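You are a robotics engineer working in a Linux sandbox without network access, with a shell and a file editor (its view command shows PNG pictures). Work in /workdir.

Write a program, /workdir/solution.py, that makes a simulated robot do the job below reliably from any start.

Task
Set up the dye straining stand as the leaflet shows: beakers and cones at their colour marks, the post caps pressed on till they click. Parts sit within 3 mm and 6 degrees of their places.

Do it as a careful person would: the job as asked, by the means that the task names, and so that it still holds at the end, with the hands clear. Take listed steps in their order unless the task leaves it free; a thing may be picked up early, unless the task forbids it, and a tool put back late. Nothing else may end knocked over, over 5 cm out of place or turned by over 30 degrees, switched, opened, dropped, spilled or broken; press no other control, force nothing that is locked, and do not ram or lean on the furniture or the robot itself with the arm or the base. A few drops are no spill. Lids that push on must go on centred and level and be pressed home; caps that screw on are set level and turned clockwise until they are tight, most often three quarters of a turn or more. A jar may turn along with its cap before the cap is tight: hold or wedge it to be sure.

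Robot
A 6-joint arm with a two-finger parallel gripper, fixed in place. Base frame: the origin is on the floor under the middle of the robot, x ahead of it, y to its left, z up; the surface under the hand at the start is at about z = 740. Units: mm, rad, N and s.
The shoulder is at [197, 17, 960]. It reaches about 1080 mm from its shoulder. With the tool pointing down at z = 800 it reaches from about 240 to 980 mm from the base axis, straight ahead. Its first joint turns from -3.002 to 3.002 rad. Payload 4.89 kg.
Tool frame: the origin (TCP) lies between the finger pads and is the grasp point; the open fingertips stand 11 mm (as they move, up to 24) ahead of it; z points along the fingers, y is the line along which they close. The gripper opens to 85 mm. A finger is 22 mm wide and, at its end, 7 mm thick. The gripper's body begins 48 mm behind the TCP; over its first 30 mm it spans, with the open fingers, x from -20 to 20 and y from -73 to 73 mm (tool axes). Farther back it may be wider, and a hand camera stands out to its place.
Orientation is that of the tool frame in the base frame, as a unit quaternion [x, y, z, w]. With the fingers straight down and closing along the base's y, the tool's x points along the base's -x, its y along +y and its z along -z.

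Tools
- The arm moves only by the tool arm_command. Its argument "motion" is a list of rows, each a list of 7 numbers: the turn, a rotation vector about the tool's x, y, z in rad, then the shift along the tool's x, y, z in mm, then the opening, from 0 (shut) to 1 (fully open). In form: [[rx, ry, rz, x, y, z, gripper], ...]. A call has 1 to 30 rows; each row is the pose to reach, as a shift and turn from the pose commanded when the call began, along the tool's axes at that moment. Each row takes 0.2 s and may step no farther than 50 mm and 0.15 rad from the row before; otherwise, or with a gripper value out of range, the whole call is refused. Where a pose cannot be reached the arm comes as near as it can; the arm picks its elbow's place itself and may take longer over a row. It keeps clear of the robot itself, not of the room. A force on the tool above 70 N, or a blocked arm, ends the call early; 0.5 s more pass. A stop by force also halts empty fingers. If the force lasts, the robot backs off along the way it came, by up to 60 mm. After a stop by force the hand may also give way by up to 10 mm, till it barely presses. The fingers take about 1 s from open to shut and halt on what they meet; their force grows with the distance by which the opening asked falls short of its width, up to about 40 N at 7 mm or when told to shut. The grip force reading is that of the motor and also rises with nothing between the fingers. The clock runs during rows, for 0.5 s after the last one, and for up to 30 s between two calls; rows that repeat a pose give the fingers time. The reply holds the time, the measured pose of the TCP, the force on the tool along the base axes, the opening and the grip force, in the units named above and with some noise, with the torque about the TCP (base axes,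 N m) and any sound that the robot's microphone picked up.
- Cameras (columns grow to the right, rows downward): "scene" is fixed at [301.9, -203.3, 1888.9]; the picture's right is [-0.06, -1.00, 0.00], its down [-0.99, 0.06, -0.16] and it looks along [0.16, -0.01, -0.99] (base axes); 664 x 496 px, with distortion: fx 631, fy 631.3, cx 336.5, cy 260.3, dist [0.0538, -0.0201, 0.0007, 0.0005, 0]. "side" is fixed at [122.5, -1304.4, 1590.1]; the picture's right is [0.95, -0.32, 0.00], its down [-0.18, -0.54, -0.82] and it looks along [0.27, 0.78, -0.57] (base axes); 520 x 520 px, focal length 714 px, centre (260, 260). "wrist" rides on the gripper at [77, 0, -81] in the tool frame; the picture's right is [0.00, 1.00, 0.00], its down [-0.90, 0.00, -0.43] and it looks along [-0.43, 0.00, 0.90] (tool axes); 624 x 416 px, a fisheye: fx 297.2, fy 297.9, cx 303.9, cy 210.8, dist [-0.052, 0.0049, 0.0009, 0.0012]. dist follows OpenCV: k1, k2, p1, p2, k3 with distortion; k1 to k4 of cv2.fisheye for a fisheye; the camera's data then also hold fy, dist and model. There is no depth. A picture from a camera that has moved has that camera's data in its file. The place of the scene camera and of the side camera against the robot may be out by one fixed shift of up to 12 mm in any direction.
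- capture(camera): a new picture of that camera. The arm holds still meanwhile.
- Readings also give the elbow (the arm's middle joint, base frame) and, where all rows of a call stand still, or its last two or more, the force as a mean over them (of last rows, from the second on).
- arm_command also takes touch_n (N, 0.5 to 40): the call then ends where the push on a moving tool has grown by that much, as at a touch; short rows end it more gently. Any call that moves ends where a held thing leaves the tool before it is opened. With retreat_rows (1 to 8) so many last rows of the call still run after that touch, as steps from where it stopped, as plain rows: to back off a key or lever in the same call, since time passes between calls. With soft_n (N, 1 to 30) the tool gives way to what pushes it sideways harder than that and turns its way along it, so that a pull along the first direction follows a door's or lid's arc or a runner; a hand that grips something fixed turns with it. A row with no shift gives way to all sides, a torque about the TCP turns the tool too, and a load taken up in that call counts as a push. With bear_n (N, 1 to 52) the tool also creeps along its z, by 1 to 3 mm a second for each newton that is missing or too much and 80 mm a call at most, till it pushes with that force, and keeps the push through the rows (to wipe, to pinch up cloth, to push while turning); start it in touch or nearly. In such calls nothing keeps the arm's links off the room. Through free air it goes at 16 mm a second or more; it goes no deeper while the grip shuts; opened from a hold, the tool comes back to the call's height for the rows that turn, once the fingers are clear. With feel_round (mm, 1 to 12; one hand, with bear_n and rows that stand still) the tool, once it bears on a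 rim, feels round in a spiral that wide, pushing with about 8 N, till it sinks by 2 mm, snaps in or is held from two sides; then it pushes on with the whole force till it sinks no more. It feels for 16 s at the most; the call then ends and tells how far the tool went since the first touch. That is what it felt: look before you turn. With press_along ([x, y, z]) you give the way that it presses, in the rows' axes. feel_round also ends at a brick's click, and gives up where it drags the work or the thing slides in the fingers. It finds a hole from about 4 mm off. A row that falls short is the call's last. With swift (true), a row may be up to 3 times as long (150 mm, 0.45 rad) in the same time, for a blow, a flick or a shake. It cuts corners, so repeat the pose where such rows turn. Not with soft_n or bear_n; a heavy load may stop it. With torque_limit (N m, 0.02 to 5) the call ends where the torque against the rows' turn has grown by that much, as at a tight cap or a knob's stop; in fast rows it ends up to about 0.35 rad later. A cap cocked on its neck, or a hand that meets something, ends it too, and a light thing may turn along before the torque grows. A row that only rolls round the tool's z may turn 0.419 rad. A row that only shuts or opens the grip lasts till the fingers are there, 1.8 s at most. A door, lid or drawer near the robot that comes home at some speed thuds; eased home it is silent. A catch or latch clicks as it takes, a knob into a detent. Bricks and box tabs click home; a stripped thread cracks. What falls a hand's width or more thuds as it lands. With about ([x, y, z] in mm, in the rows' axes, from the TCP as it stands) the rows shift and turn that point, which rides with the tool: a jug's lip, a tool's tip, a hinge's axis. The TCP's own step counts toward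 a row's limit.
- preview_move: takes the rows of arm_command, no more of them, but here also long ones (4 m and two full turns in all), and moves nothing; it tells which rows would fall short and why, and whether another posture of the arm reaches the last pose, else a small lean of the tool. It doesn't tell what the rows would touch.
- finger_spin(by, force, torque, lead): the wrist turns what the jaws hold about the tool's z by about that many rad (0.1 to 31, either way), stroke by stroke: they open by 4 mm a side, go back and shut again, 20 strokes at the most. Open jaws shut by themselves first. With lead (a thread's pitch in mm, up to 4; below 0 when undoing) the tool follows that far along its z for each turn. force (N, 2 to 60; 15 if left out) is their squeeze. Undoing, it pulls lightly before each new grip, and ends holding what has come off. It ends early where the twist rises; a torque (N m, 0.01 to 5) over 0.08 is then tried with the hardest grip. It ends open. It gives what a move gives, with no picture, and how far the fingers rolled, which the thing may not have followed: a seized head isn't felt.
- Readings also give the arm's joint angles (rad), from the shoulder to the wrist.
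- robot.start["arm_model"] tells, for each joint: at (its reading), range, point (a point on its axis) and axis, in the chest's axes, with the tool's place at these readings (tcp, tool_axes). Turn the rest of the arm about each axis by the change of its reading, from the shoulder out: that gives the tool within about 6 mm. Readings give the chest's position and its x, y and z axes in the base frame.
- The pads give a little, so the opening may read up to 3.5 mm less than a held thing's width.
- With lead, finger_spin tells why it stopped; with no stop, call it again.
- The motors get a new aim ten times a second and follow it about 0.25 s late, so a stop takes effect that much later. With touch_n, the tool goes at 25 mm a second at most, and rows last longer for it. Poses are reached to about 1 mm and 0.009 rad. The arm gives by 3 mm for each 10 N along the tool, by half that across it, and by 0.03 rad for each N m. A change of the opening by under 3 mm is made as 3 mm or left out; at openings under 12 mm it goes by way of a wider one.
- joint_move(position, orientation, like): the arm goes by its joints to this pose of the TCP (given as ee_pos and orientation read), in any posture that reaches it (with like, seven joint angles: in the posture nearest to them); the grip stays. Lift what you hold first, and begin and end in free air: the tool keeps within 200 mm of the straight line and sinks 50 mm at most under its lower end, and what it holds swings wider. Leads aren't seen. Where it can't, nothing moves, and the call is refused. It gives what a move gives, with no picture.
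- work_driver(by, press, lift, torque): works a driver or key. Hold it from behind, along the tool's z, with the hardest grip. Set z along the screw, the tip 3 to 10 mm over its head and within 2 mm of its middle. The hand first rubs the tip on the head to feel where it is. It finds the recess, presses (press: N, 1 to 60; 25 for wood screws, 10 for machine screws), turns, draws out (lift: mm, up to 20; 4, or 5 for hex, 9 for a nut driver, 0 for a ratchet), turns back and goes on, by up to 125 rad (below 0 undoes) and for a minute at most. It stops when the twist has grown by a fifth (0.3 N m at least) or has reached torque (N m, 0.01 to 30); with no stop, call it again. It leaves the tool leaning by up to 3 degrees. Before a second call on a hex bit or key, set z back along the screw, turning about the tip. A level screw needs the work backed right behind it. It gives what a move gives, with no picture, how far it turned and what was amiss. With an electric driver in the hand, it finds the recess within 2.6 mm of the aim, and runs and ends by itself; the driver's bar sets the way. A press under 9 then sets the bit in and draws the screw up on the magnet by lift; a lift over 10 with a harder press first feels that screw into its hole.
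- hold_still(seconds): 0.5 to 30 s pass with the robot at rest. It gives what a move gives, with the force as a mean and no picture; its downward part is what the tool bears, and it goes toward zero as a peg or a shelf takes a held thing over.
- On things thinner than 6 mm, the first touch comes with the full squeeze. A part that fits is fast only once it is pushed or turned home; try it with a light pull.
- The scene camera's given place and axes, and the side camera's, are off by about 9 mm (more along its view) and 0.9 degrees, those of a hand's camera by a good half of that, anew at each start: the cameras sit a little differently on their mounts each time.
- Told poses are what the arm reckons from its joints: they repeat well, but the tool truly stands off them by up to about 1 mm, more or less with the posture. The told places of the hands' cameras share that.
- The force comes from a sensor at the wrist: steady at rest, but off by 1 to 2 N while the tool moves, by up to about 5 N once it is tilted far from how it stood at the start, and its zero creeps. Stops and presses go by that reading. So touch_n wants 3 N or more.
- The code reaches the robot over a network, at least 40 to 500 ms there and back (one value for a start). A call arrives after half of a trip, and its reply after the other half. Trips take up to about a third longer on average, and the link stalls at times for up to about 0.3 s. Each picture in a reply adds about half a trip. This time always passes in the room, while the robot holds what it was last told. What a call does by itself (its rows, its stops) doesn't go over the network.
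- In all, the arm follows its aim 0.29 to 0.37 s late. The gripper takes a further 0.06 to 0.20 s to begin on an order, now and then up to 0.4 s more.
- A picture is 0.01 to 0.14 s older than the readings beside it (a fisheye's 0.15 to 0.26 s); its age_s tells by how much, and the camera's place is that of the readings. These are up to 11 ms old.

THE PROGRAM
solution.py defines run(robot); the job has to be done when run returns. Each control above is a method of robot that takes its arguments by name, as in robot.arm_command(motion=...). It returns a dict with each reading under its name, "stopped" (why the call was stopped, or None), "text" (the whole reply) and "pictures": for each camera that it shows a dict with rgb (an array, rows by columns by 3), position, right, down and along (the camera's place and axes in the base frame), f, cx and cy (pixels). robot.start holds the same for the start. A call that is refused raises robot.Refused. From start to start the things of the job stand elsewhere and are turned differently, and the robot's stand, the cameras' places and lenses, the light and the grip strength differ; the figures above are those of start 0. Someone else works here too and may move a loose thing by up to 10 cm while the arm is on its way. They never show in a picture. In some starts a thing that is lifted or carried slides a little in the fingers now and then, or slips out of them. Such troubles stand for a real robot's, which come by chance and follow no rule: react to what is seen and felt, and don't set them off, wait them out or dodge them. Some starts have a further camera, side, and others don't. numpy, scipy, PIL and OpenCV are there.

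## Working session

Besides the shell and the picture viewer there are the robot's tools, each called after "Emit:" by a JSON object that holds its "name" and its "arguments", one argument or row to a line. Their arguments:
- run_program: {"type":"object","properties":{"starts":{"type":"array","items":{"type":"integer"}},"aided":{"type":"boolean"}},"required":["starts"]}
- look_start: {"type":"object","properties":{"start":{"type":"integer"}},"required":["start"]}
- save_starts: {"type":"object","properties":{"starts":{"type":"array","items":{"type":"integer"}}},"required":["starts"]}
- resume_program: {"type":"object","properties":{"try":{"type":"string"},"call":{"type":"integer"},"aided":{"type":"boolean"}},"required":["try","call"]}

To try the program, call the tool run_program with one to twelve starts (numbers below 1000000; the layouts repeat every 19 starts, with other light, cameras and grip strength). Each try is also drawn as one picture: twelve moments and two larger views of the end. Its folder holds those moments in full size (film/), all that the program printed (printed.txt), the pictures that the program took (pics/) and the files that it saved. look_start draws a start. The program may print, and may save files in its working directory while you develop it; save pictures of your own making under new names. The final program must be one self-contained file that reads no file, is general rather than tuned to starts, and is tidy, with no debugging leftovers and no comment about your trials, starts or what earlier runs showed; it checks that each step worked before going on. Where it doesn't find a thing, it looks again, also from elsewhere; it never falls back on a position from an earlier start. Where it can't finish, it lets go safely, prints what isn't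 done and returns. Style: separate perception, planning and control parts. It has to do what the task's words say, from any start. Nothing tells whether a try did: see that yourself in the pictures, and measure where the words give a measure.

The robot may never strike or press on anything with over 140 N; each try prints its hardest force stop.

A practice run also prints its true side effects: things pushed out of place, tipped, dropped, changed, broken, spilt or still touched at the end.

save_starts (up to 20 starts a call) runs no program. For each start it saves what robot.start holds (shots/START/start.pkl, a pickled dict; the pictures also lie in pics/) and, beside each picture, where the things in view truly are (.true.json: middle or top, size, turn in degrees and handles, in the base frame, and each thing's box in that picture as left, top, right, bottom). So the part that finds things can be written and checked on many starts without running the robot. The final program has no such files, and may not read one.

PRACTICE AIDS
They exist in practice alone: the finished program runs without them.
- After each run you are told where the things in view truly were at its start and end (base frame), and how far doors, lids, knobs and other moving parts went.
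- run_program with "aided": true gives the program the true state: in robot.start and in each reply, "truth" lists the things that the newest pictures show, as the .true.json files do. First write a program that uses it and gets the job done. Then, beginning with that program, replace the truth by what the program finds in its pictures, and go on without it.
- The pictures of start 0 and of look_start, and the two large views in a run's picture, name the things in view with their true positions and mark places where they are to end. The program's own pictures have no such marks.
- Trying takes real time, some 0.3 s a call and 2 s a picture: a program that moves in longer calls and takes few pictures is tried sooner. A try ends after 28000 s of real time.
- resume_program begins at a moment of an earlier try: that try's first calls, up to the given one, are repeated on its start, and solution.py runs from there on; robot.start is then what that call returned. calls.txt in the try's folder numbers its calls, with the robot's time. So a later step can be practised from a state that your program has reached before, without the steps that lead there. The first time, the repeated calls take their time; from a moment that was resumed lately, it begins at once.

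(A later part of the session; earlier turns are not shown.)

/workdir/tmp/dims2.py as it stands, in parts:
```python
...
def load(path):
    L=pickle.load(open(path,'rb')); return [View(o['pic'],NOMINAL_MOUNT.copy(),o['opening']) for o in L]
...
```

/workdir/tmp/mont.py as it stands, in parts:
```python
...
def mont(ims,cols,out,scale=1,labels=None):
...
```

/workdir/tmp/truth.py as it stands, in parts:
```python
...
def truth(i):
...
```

```bash
cd /workdir && cat src/c_kit.py src/d_measure.py src/g_arm.py; cat tmp/devhead.py tmp/truth.py tmp/mont.py
```

```text
COLOURS = ("yellow", "pink", "teal")
MAT_HALF, MAT_HEIGHT = np.array([432.0, 148.0]), 9.0
DECK, SOCKET_FLOOR, ROW, MARK_ROW = 22.0, 6.0, 18.0, -36.0
PITCH, POST_REACH, RECESS_REACH = 74.0, 128.0, 118.0
SLAB, POST_SHOULDER, COLLAR, RACK_TOP = 12.0, 110.0, 52.5, 58.5


def make_mat():
    shape = Shape("mat", -WOOD, MAT_HEIGHT, symmetry=2)
    shape.add_box((0, 0, MAT_HEIGHT / 2), (*MAT_HALF, MAT_HEIGHT / 2), edges=False, mesh=40)
    shape.add_mark(0, 0, MAT_HEIGHT, MAT_HALF, -WOOD)
    return shape.finish()


def make_rack():
    shape = Shape("rack", WOOD, RACK_TOP, symmetry=2)
    shape.add_box((0, 0, RACK_TOP - 4), (113, 31, 4), edges=False)
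    for side in (-1, 1):
        shape.add_box((side * 108, 0, RACK_TOP / 2), (5, 31, RACK_TOP / 2), edges=False)
    for k in (-1, 0, 1):
        shape.add_bore(k * PITCH, 0, 25, 0, RACK_TOP, edges=False)
    return shape.finish()


def make_base():
    shape = Shape("base", LIGHT, DECK, symmetry=1)
    shape.add_box((0, 0, DECK / 2), (150, 60, DECK / 2))
    for k, colour in enumerate(COLOURS):
        shape.add_mark((k - 1) * PITCH, MARK_ROW, DECK + 0.25, (17.9, 10.9), CUES[colour])
    shape.add_bore(RECESS_REACH, MARK_ROW, 12.5, SOCKET_FLOOR, DECK, edges=False)
    for side in (-1, 1):
        shape.add_turned([(0, DECK), (4, DECK), (4, 33), (0, 33)], at=(side * PITCH / 2, ROW))
        middle = np.array([side * POST_REACH, ROW, DECK])
        shape.hollows.append(lambda p, m=middle: box_distance(p, m, (11.5, 11.5, DECK - SOCKET_FLOOR)))
    return shape.finish()


def make_slab(name, cue, half_length, hole_radius, pin_reach, pin_radius):
    shape = Shape(name, cue, SLAB, symmetry=2)
    shape.add_box((0, 0, SLAB / 2), (half_length, 29, SLAB / 2))
    for k in (-1, 0, 1):
        shape.add_bore(k * PITCH, 0, hole_radius, -SLAB, SLAB)
    for side in (-1, 1):
        shape.add_bore(side * pin_reach, 0, pin_radius, -SLAB, SLAB)
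    return shape.finish()


def make_post():
    shape = Shape("post", WOOD, 134, symmetry=4, top=0, wall=-1)
    shape.add_box((0, 0, POST_SHOULDER / 2), (11, 11, POST_SHOULDER / 2))
    shape.add_turned([(0, 109), (4.8, 109), (4.8, 132.5), (3.6, 134), (0, 134)], limbs=(1,), cue=-WOOD)
    return shape.finish()


def make_beaker(colour):
    shape = Shape(colour + " beaker", CUES[colour], 58, contrast=0.3, translucent=True)
    shape.add_turned([(0, 0), (24, 0), (24, 58), (22.5, 58), (22.5, 2), (0, 2)])
    for height, way in ((31, 1), (50, -1)):
        shape.add_ring((0, 0, height), 24.2, ((1, 0), (1, 0)), ((0, way), (0, -way)), kind=PAINT)
    shape.add_limb((24.1, 31), (24.1, 50))
    shape.add_ring((0, 0, 57.8), 23.4, ((0, 1), (0, 1)), ((1, 0), (1, 0)), kind=RIDGE)
    return shape.finish()


def make_cone(colour):
    shape = Shape(colour + " cone", CUES[colour], 69, top=0, wall=0, contrast=0.4)
    shape.add_turned([(2, 0), (4, 0), (4, 16), (23.5, 42), (23.5, COLLAR), (28.1, COLLAR), (28.1, 69), (25, 69),
                      (25, 55), (20.4, 55), (20.4, 43), (2, 18)], rings=(5, 6, 7, 9), limbs=(5,))
    return shape.finish()


def make_sieve():
    shape = Shape("sieve", LIGHT, 21, contrast=0.3)
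    shape.add_turned([(0, 0), (24.5, 0), (24.5, 10), (28.1, 10), (28.1, 21), (22.8, 21), (22.8, 2), (0, 2)],
                     rings=(4, 5))
    return shape.finish()


def make_cap():
    shape = Shape("cap", -LIGHT, 18, top=0, wall=0, contrast=0.4)
    shape.add_turned([(5.5, 0), (10.9, 0), (10.9, 15), (8.3, 18), (0, 18), (0, 13), (5.5, 13)],
                     rings=(0, 1, 2, 3), limbs=(1,))
    return shape.finish()


def make_pestle():
    shape = Shape("pestle", -LIGHT, 92, top=0, wall=0, contrast=0.35)
    shape.add_turned([(0, 0), (9.7, 0), (11.8, 2), (11.8, 22), (6.8, 36.5), (8.2, 88), (5.3, 92), (0, 92)],
                     rings=(1, 2, 5), limbs=(2, 3, 4))
    return shape.finish()


MAT, RACK, BASE, POST = make_mat(), make_rack(), make_base(), make_post()
PLATE = make_slab("well plate", LIGHT, 106.2, 24.7, PITCH / 2, 4.5)
BRIDGE = make_slab("bridge", 0.7 * WOOD, 145.2, 24.3, POST_REACH, 5.4)
BEAKERS = {colour: make_beaker(colour) for colour in COLOURS}
CONES = {colour: make_cone(colour) for colour in COLOURS}
SIEVE, CAP, PESTLE = make_sieve(), make_cap(), make_pestle()

# The hand as boxes (middle, half size) in the tool frame.

PAD_HALF_WIDTH = 11.0
BOX_OUTLINE = np.array([p for p in np.ndindex(3, 3, 3) if p.count(1) <= 1]) - 1.0


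def span(x, y, z):
    ends = np.array([x, y, z], float)
    return ends.mean(axis=1), np.abs(ends[:, 1] - ends[:, 0]) / 2


PALM = span((-20, 20), (-45, 45), (-80, -55))
HAND_BODY = [PALM, span((-39, 39), (-39, 39), (-150, -76)), span((-46, 46), (-46, 46), (-240, -140)),
             span((62, 104), (-20, 20), (-116, -74)), span((35, 70), (-10, 10), (-135, -95)),
             span((-64, -35), (-22, 22), (-140, -92))]


def fingertip(opening):
    """How far the fingertips stand ahead of the TCP."""
    return np.sqrt(57 ** 2 - (opening / 2 - 6) ** 2) - 32.8


def finger_boxes(opening):
    inner, tip, boxes = opening / 2, fingertip(opening), []
    knuckle, elbow = 62 + 0.13 * opening, inner + 32
    for side in (-1, 1):
        for half_width, ys, zs in ((PAD_HALF_WIDTH, (inner, inner + 7.5), (tip - 38, tip)),
                                   (8, (inner + 7, inner + 13.5), (tip - 45, tip - 8)),
                                   (19.5, (inner, elbow), (tip - 55, tip - 38)),
                                   (19.5, (inner * 0.6, (elbow + knuckle) / 2), (tip - 72, tip - 50)),
                                   (19.5, (inner * 0.3, knuckle), (-95, tip - 64))):
            boxes.append(span((-half_width, half_width), side * np.array(ys), zs))
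    return boxes


# ======================================================================================
# Perception: cameras and the fitting of shapes to pictures
# ======================================================================================

NOMINAL_TILT = np.degrees(np.arcsin(0.43))
NOMINAL_MOUNT = shift(77, 0, -81) @ turn(Y, -NOMINAL_TILT) @ turn(Z, 90)


@dataclass
class Body:
    """A shape at a pose."""
    shape: Shape
    pose: np.ndarray

    @property
    def middle(self):
        return apply(self.pose, self.shape.middle)

    @property
    def axis(self):
        return self.pose[:3, 2]

    @property
    def skin(self):
        return apply(self.pose, self.shape.skin)

    def distance(self, points):
        return self.shape.distance(apply(inverse(self.pose), points))

    def at(self, new_pose):
        return Body(self.shape, new_pose)


class View:
    """One picture of the hand camera, with the pose that the tool had."""

    def __init__(self, picture, mount, opening):
        told = pose(picture["position"], np.column_stack([picture[k] for k in ("right", "down", "along")]))
        told[:3, :3] = Rotation.from_matrix(told[:3, :3]).as_matrix()
        self.tool = told @ inverse(NOMINAL_MOUNT)
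        self.opening = opening
        self.focal = np.array([picture["f"], picture.get("fy", picture["f"])], float)
        self.centre = np.array([picture["cx"], picture["cy"]], float)
        self.bend = np.array(picture.get("dist", np.zeros(4)), float)
        self.fisheye = picture.get("model") == "fisheye"
        self.rgb = np.ascontiguousarray(picture["rgb"])
        self.lit = self.lit_part()
        self.set_mount(mount)

    def set_mount(self, mount):
        self.mount = mount
        self.free = self.lit & ~self.hand_part()

    @property
    def camera(self):
        return self.tool @ self.mount

    @property
    def image(self):
        return cv2.GaussianBlur(self.rgb.astype(np.float32), (0, 0), 0.7)

    def lit_part(self):
        """The picture less its border and the black corners outside the lens' circle."""
        height, width = self.rgb.shape[:2]
        rows, columns = np.mgrid[:height, :width]
        reach = np.hypot(columns - self.centre[0], rows - self.centre[1])
        bright = cv2.blur(self.rgb.max(axis=2), (3, 3)) > 35
        lit = reach < np.percentile(reach[bright], 99.7) - 3 if bright.any() else bright
        lit[:3], lit[-3:], lit[:, :3], lit[:, -3:] = False, False, False, False
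        return lit

    def hand_part(self):
        mask = np.zeros(self.rgb.shape[:2], np.uint8)
        for middle, half in finger_boxes(self.opening) + [PALM]:
            pixels = self.project(apply(self.tool, middle + (half + 1.2) * BOX_OUTLINE))
            cv2.fillConvexPoly(mask, cv2.convexHull(np.round(pixels).astype(np.int32)), 1)
        return mask > 0

    def project(self, points):
        local = apply(inverse(self.camera), points)
        across = np.maximum(np.hypot(local[..., 0], local[..., 1]), 1e-9)
        theta = np.minimum(np.arctan2(across, local[..., 2]), 1.5)
        k = self.bend
        if self.fisheye:
            t2 = theta ** 2
            radius = theta * (1 + t2 * (k[0] + t2 * (k[1] + t2 * (k[2] + t2 * k[3]))))
        else:
            radius = np.tan(theta)
            radius = radius * (1 + k[0] * radius ** 2 + k[1] * np.minimum(radius, 1) ** 4)
        return local[..., :2] * (radius / across)[..., None] * self.focal + self.centre

    def shows(self, pixels):
        height, width = self.free.shape
        return self.free[np.clip(pixels[..., 1], 0, height - 1).astype(int),
                         np.clip(pixels[..., 0], 0, width - 1).astype(int)]


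def sample(image, pixels, method=cv2.INTER_LINEAR):
    pixels = pixels.astype(np.float32)
    return cv2.remap(image, pixels[..., 0], pixels[..., 1], method, borderMode=cv2.BORDER_REPLICATE)


def thinned(count, most):
    return np.linspace(0, count - 1, min(count, most)).astype(int)


def hidden(points, eye, body, margin):
    """Which of the points the body hides from the eye, were it thicker by the margin."""
    into = inverse(body.pose)
    points, eye = apply(into, points), apply(into, eye)
    ways, lengths = unit(eye - points), np.linalg.norm(eye - points, axis=1)
    offset = body.shape.middle - points
    nearest = dot(offset, ways)
    inside = (body.shape.radius + max(margin, 0)) ** 2 - dot(offset, offset) + nearest ** 2
    chord = np.sqrt(np.maximum(inside, 0))
    gone, end = np.maximum(nearest - chord, 1.0), np.minimum(nearest + chord, lengths)
    out = np.zeros(len(points), bool)
    live = np.flatnonzero(gone < end)
    while len(live):
        gap = body.shape.distance(points[live] + gone[live, None] * ways[live]) - margin
        out[live[gap < 0]] = True
        gone[live] += np.maximum(gap, 1.5)
        live = live[(gap >= 0) & (gone[live] < end[live])]
    return out


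class Outline:
    """The edges of a body that one view shows, in the body's own frame."""

    def __init__(self, body, view, others=(), most=400):
        shape, into = body.shape, inverse(body.pose)
        eye, up = apply(into, view.camera[:3, 3]), into[:3, :3] @ Z
        fields = [np.concatenate(pair) for pair in zip(self.fixed_edges(shape, eye, up), self.limb_edges(shape, eye))]
        places = apply(body.pose, fields[0])
        keep = np.flatnonzero(view.shows(view.project(places)))
        keep = keep[thinned(len(keep), most)]
        blockers = [] if shape.translucent else [(body, -0.45)]
        for other, margin in blockers + [(other, 1.2) for other in others]:
            keep = keep[~hidden(places[keep], view.camera[:3, 3], other, margin)]
        self.place, self.tangent, self.way, self.cue, self.shade, self.kind, self.crease = (f[keep] for f in fields)
        self.view = view

    @staticmethod
    def fixed_edges(shape, eye, up):
        place, tangent, normal1, normal2, way1, way2, cue, kind = shape.samples.transpose(1, 0, 2)
        kind, sight = kind[:, 0], unit(eye - place)
        facing1, facing2 = dot(normal1, sight), dot(normal2, sight)
        crease = (facing1 > 0.12) & (facing2 > 0.12) & (kind == EDGE)
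        rise1, rise2 = normal1 @ up, normal2 @ up
        first = np.where(crease, rise1 > rise2, facing1 >= facing2)
        way = np.where(first[:, None], way1, way2)
        lit = (np.where(first, rise1, rise2) > 0.6) & (kind == EDGE)
        keep = np.where(crease, np.abs(rise1 - rise2) > 0.5, np.maximum(facing1, facing2) > 0.2)
        keep &= lit | (kind != EDGE) | (shape.wall is not None)
        keep |= kind == RIDGE
        cue = np.where((crease | (kind == RIDGE))[:, None], LIGHT, cue)
        shade = np.where(lit, shape.top, shape.wall or 0) * (kind == EDGE) * ~crease
        return [f[keep] for f in (place, tangent, way, cue, shade, kind, crease)]

    @staticmethod
    def limb_edges(shape, eye):
        x, y, radius, z, outward, upward = shape.limbs[:, :6].T
        across = np.hypot(eye[0] - x, eye[1] - y)
        cosine = (radius + (eye[2] - z) * outward / np.maximum(upward, 1e-6)) / np.maximum(across, 1e-6)
        keep = np.flatnonzero(np.abs(cosine) < 0.9)
        spread = np.arccos(cosine[keep])
        keep, spread = np.tile(keep, 2), np.concatenate([spread, -spread])
        bearing = np.arctan2(eye[1] - y, eye[0] - x)[keep] + spread
        out = np.stack([np.cos(bearing), np.sin(bearing), 0 * bearing], axis=1)
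        place = np.stack([x, y, z], axis=1)[keep] + radius[keep, None] * out
        tangent = outward[keep, None] * out + upward[keep, None] * Z
        none = np.zeros(len(keep))
        return place, tangent, -out, shape.limbs[keep, 6:], none + (shape.wall or 0), none, none > 0

    def responses(self, at, image, reach):
        """How strongly each edge shows at half-pixel steps across its expected place."""
        view = self.view
        place = apply(at, self.place)
        sight = place - view.camera[:3, 3]
        across = unit(np.cross(self.tangent @ at[:3, :3].T, sight))
        across *= np.where(dot(across, self.way @ at[:3, :3].T) < 0, -1, 1)[:, None]
        scale = view.focal[0] / np.linalg.norm(sight, axis=1)
        pixel = view.project(place)
        step = view.project(place + across / scale[:, None]) - pixel
        offsets = np.arange(-reach - 2.5, reach + 2.6, 0.5)
        pixels = pixel[:, None] + offsets[:, None] * step[:, None]
        colours = sample(image, pixels, cv2.INTER_CUBIC)
        cue, light = np.einsum("nkc,nc->nk", colours, self.cue), colours @ LIGHT
        response = cue[:, 6:-2] - cue[:, 2:-6]
        response = np.maximum(response, self.shade[:, None] * (light[:, 6:-2] - light[:, 2:-6]))
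        ridge = self.kind == RIDGE
        response[ridge] = (light[:, 4:-4] - np.maximum(light[:, :-8], light[:, 8:]) / 2
                           - (light[:, :-8] + light[:, 8:]) / 4)[ridge] * 2
        response /= 0.12 * light.mean(axis=1, keepdims=True) + 5
        return place, across, scale, offsets[4:-4], response * view.shows(pixels[:, 4:-4])

    def match(self, at, image, reach):
        """For each sample: place, way across, pixels per mm, offset of the edge found, and its weight."""
        place, across, scale, offsets, response = self.responses(at, image, reach)
        inner = response[:, 1:-1]
        peak = (inner >= response[:, :-2]) & (inner > response[:, 2:])
        merit = peak * np.sqrt(np.maximum(inner, 0)) / (1 + (offsets[1:-1] / reach) ** 2)
        rows, best = np.arange(len(place)), merit.argmax(axis=1) + 1
        before, top, after = (response[rows, best + k] for k in (-1, 0, 1))
        offset = offsets[best] + 0.25 * np.clip((after - before) / np.maximum(2 * top - before - after, 1e-6), -1, 1)
        return place, across, scale, offset, np.clip((top - 0.25) / 0.5, 0, 1) * (merit.max(axis=1) > 0)


def lever(place, across, scale, about):
    """How far each edge moves in the picture for a shift and a turn about a point."""
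    return np.hstack([across, np.cross(place - about, across)]) * scale[:, None]


def trust(offset, weight, reach):
    return weight / (1 + (offset / (0.3 * reach)) ** 2) ** 2


@dataclass
class Sighting:
    """A fitted body, the share of its visible edges that were found, and their number."""
    body: Body
    support: float
    count: int


def fit(body, views, others=(), shifts=(20, 20, 20), turns=(20, 20, 20), reaches=(7, 4, 2, 2), axes=np.eye(3)):
    """Moves the body till its edges lie on those of the pictures.

    Shifts (mm) and turns (degrees) say how far it may be off along the given axes.
    """
    images = [view.image for view in views]
    frame = np.kron(np.eye(2), axes)
    prior = frame @ np.diag(1 / np.concatenate([shifts, np.radians(turns)]) ** 2) @ frame.T
    moved = np.zeros(6)
    for reach in reaches:
        outlines = [Outline(body, view, others) for view in views]
        for _ in range(2):
            normal, pull, hits, count = prior.copy(), -prior @ moved, 0.0, 0
            for outline, image in zip(outlines, images):
                if len(outline.place) < 4:
                    continue
                place, across, scale, offset, weight = outline.match(body.pose, image, reach)
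                rows, trusted = lever(place, across, scale, body.middle), trust(offset, weight, max(reach, 3))
                normal += rows.T @ (rows * trusted[:, None])
                pull += rows.T @ (trusted * offset)
                hits, count = hits + np.sum(weight / (1 + offset ** 4)), count + len(offset)
            step = np.linalg.solve(normal, pull)
            moved += step
            body = body.at(nudged(body.pose, step, body.middle))
    return Sighting(body, hits / (count + 5), count)


def calibrate(base, views):
    """Finds the camera's true seat on the hand, together with the base's pose."""
    mount, images = views[0].mount, [view.image for view in views]
    prior = np.diag(np.concatenate([np.full(6, 1e-3), np.full(3, 0.1), np.full(3, 1e3)]))
    for reach in (14, 10, 7, 5, 3, 2, 2):
        outlines = [Outline(base, view) for view in views]
        for _ in range(2):
            normal, pull = prior.copy(), np.zeros(12)
            for view, outline, image in zip(views, outlines, images):
                if len(outline.place) < 4:
                    continue
                place, across, scale, offset, weight = outline.match(base.pose, image, reach)
                own = lever(place, across, scale, view.camera[:3, 3]) @ np.kron(np.eye(2), view.tool[:3, :3])
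                rows = np.hstack([lever(place, across, scale, base.middle), -own])
                trusted = trust(offset, weight, max(reach, 3))
                normal += rows.T @ (rows * trusted[:, None])
                pull += rows.T @ (trusted * offset)
            step = np.linalg.solve(normal, pull)
            base = base.at(nudged(base.pose, step[:6], base.middle))
            mount = nudged(mount, step[6:], mount[:3, 3])
            for view in views:
                view.set_mount(mount)
    return mount, base


# ======================================================================================
# Control: the arm
# ======================================================================================

FULL_OPENING = 85.0


class Arm:
    """Moves the tool to poses in the base frame and keeps the last readings."""

    def __init__(self, robot):
        self.robot = robot
        self.reading = robot.start
        self.mount = NOMINAL_MOUNT.copy()
        self.bias = np.zeros(3)
        self.aim = self.measured
        self.grip = FULL_OPENING

    @property
    def measured(self):
        axes = Rotation.from_quat(self.reading["orientation"]).as_matrix()
        return pose(np.array(self.reading["ee_pos"]) + self.bias, axes)

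    @property
    def opening(self):
        return self.reading["opening"]

    @property
    def force(self):
        return np.array(self.reading["force"])

    @property
    def joints(self):
        return np.array(self.reading["joint angles"])

    def rows_to(self, targets, step, swing):
        rows, last = [], self.aim
        for target in targets:
            change = inverse(last) @ target
            count = int(np.ceil(max(np.linalg.norm(change[:3, 3]) / step,
                                    np.linalg.norm(rotation_vector(change)) / swing, 0.5)))
            rows += [between(last, target, (k + 1) / count) for k in range(count)]
            last = target
        return rows

    def send(self, poses, **options):
        changes = [inverse(self.aim) @ p for p in poses]
        motion = [[*map(float, rotation_vector(c)), *map(float, c[:3, 3]), self.grip / FULL_OPENING] for c in changes]
        self.reading = self.robot.arm_command(motion=motion, **options)
        self.aim = poses[-1]
        gap = np.linalg.norm(self.measured[:3, 3] - self.aim[:3, 3])
        twist = np.linalg.norm(rotation_vector(inverse(self.aim) @ self.measured))
        arrived = not self.reading["stopped"] and gap < 4 and twist < 0.03
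        if not arrived:
            self.aim = self.measured
        return arrived

    def move(self, *targets, step=45.0, swing=0.13, **options):
        """Goes through the poses in straight lines. Tells whether it got to the last one."""
        rows = self.rows_to(targets, step, swing)
        return all(self.send(rows[k:k + 30], **options) for k in range(0, len(rows), 30))

    def set_grip(self, opening):
        self.grip = float(np.clip(opening, 0, FULL_OPENING))
        self.send([self.aim])

    def look(self):
        time.sleep(0.3)
        view = View(self.robot.capture(camera="wrist")["pictures"]["wrist"], self.mount, self.opening)
        return view

import pickle,sys
np.set_printoptions(precision=2,suppress=True,linewidth=170)
LOG=open('dev.txt','w',buffering=1)
def dprint(*a): print(*a,file=LOG)
def down(x,y,z,yaw=0,pitch=0,roll=0): return shift(x,y,z)@turn(Z,yaw)@turn(Y,180)@turn(Y,pitch)@turn(X,roll)
import json,pickle,glob,numpy as np
def truth(i):
    out=[]
    for c in ['scene','side','wrist']:
        try: th=json.load(open(f'/workdir/shots/{i}/pics/000_{c}.true.json'))['things']
        except FileNotFoundError: continue
        for t in th:
            if not any(o['name']==t['name'] and o['centre']==t['centre'] for o in out): out.append(t)
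    return out
import cv2,sys,numpy as np
def mont(ims,cols,out,scale=1,labels=None):
    ims=[cv2.imread(i) if isinstance(i,str) else i for i in ims]
    ims=[cv2.resize(i,None,fx=scale,fy=scale,interpolation=cv2.INTER_CUBIC if scale>1 else cv2.INTER_AREA) for i in ims]
    h=max(i.shape[0] for i in ims); w=max(i.shape[1] for i in ims)
    rows=(len(ims)+cols-1)//cols
    o=np.zeros((rows*h,cols*w,3),np.uint8)
    for k,i in enumerate(ims):
        if i.ndim==2: i=np.dstack([i]*3)
        o[k//cols*h:k//cols*h+i.shape[0],k%cols*w:k%cols*w+i.shape[1]]=i
        if labels: cv2.putText(o,str(labels[k]),(k%cols*w+4,k//cols*h+16),0,.5,(0,255,0),1)
    cv2.imwrite(out,o)
```

View /workdir/start0/pics/000_scene.png

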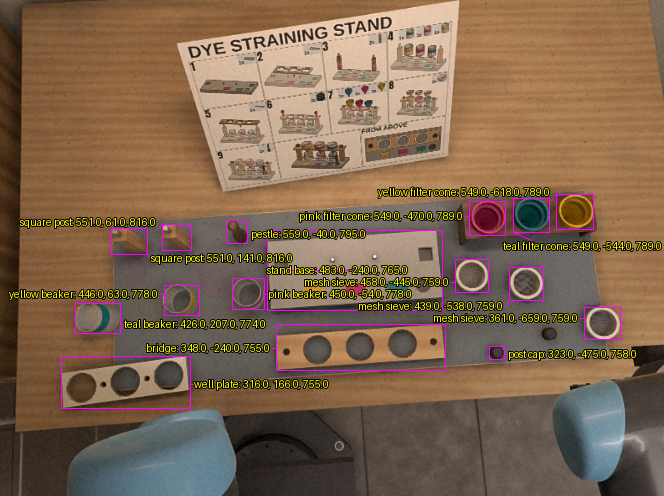

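```bash
cd /workdir && cat tmp/explore3.py && python3 -c "
import pickle,sys,cv2
sys.path.insert(0,'tmp')
from mont import mont
L=pickle.load(open('runs/006_start0/log.pkl','rb'))
mont([l['pic']['rgb'][:,:,::-1].copy() for l in L],3,'tmp/a.png',0.9,[l['tag'] for l in L])
from truth import truth
for t in truth(0): print(t)
"
```

```text
def run(robot):
    a=Arm(robot); log=[]
    T={}
    for t in robot.start['truth']: T.setdefault(t['name'],[]).append(np.array(t['centre']))
    def shot(p,tag):
        ok=a.move(p); time.sleep(.3)
        o=robot.capture(camera='wrist')
        log.append(dict(tag=tag,pic=o['pictures']['wrist'],opening=a.opening,aim=a.aim,reading=a.reading,ok=ok))
    x,y=T['stand base'][0][:2]
    a.move(down(*a.aim[:2,3],1070))
    shot(down(450,-290,1070),'first')
    for yaw,pitch in ((0,-18),(0,25),(80,0),(-90,0)): shot(down(x,y,920,yaw,pitch),'calib')
    a.move(down(x,y,1000))
    for dy in (-340,-115,115,340): shot(down(x-45,y+dy,1010,0,5),'survey')
    pickle.dump(log,open('log.pkl','wb'))
{'name': 'stand base', 'centre': [483.0, -240.0, 765.0], 'size': [300.0, 120.0, 33.0], 'yaw': -90.0, 'tilt': 0, 'foot_top_z': [749.0, 782.0], 'box': [267, 230, 442, 310]}
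{'name': 'well plate', 'centre': [316.0, 166.0, 755.0], 'size': [212.0, 58.0, 12.0], 'yaw': -86.0, 'tilt': 0, 'foot_top_z': [749.0, 761.0], 'box': [61, 356, 190, 408]}
{'name': 'bridge', 'centre': [348.0, -240.0, 755.0], 'size': [290.0, 58.0, 12.0], 'yaw': -90.0, 'tilt': 0, 'foot_top_z': [749.0, 761.0], 'box': [276, 324, 445, 370]}
{'name': 'square post', 'centre': [551.0, 141.0, 816.0], 'size': [22.0, 22.0, 134.0], 'yaw': -90.0, 'tilt': 0, 'foot_top_z': [749.0, 883.0], 'box': [111, 228, 147, 254]}
{'name': 'square post', 'centre': [551.0, 61.0, 816.0], 'size': [22.0, 22.0, 134.0], 'yaw': -90.0, 'tilt': 0, 'foot_top_z': [749.0, 883.0], 'box': [162, 224, 191, 250]}
{'name': 'yellow beaker', 'centre': [446.0, 63.0, 778.0], 'size': [48.0, 48.0, 58.0], 'yaw': -90.0, 'tilt': 0, 'foot_top_z': [749.0, 807.0], 'box': [164, 285, 199, 315]}
{'name': 'yellow filter cone', 'centre': [549.0, -618.0, 789.0], 'size': [56.0, 56.0, 69.0], 'yaw': -90.0, 'tilt': 0, 'foot_top_z': [755.0, 824.0], 'box': [556, 194, 593, 229]}
{'name': 'mesh sieve', 'centre': [458.0, -445.0, 759.0], 'size': [56.0, 56.0, 21.0], 'yaw': 30.0, 'tilt': 0, 'foot_top_z': [749.0, 770.0], 'box': [455, 259, 488, 292]}
{'name': 'pink beaker', 'centre': [450.0, -54.0, 778.0], 'size': [48.0, 48.0, 58.0], 'yaw': -90.0, 'tilt': 0, 'foot_top_z': [749.0, 807.0], 'box': [232, 278, 264, 309]}
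{'name': 'pink filter cone', 'centre': [549.0, -470.0, 789.0], 'size': [56.0, 56.0, 69.0], 'yaw': -90.0, 'tilt': 0, 'foot_top_z': [755.0, 824.0], 'box': [469, 201, 505, 235]}
{'name': 'mesh sieve', 'centre': [439.0, -538.0, 759.0], 'size': [56.0, 56.0, 21.0], 'yaw': -90.0, 'tilt': 0, 'foot_top_z': [749.0, 770.0], 'box': [509, 267, 543, 300]}
{'name': 'teal beaker', 'centre': [426.0, 207.0, 774.0], 'size': [48.0, 48.0, 58.0], 'yaw': 119.0, 'tilt': 17, 'foot_top_z': [737.0, 811.0], 'box': [75, 303, 120, 333]}
{'name': 'teal filter cone', 'centre': [549.0, -544.0, 789.0], 'size': [56.0, 56.0, 69.0], 'yaw': -90.0, 'tilt': 0, 'foot_top_z': [755.0, 824.0], 'box': [513, 198, 549, 232]}
{'name': 'mesh sieve', 'centre': [361.0, -659.0, 759.0], 'size': [56.0, 56.0, 21.0], 'yaw': 112.0, 'tilt': 0, 'foot_top_z': [749.0, 770.0], 'box': [584, 307, 620, 339]}
{'name': 'pestle', 'centre': [559.0, -40.0, 795.0], 'size': [24.0, 24.0, 92.0], 'yaw': 25.0, 'tilt': 0, 'foot_top_z': [749.0, 841.0], 'box': [227, 220, 247, 243]}
{'name': 'post cap', 'centre': [323.0, -475.0, 758.0], 'size': [22.0, 22.0, 18.0], 'yaw': -180.0, 'tilt': 0, 'foot_top_z': [749.0, 767.0], 'box': [489, 346, 504, 359]}
```

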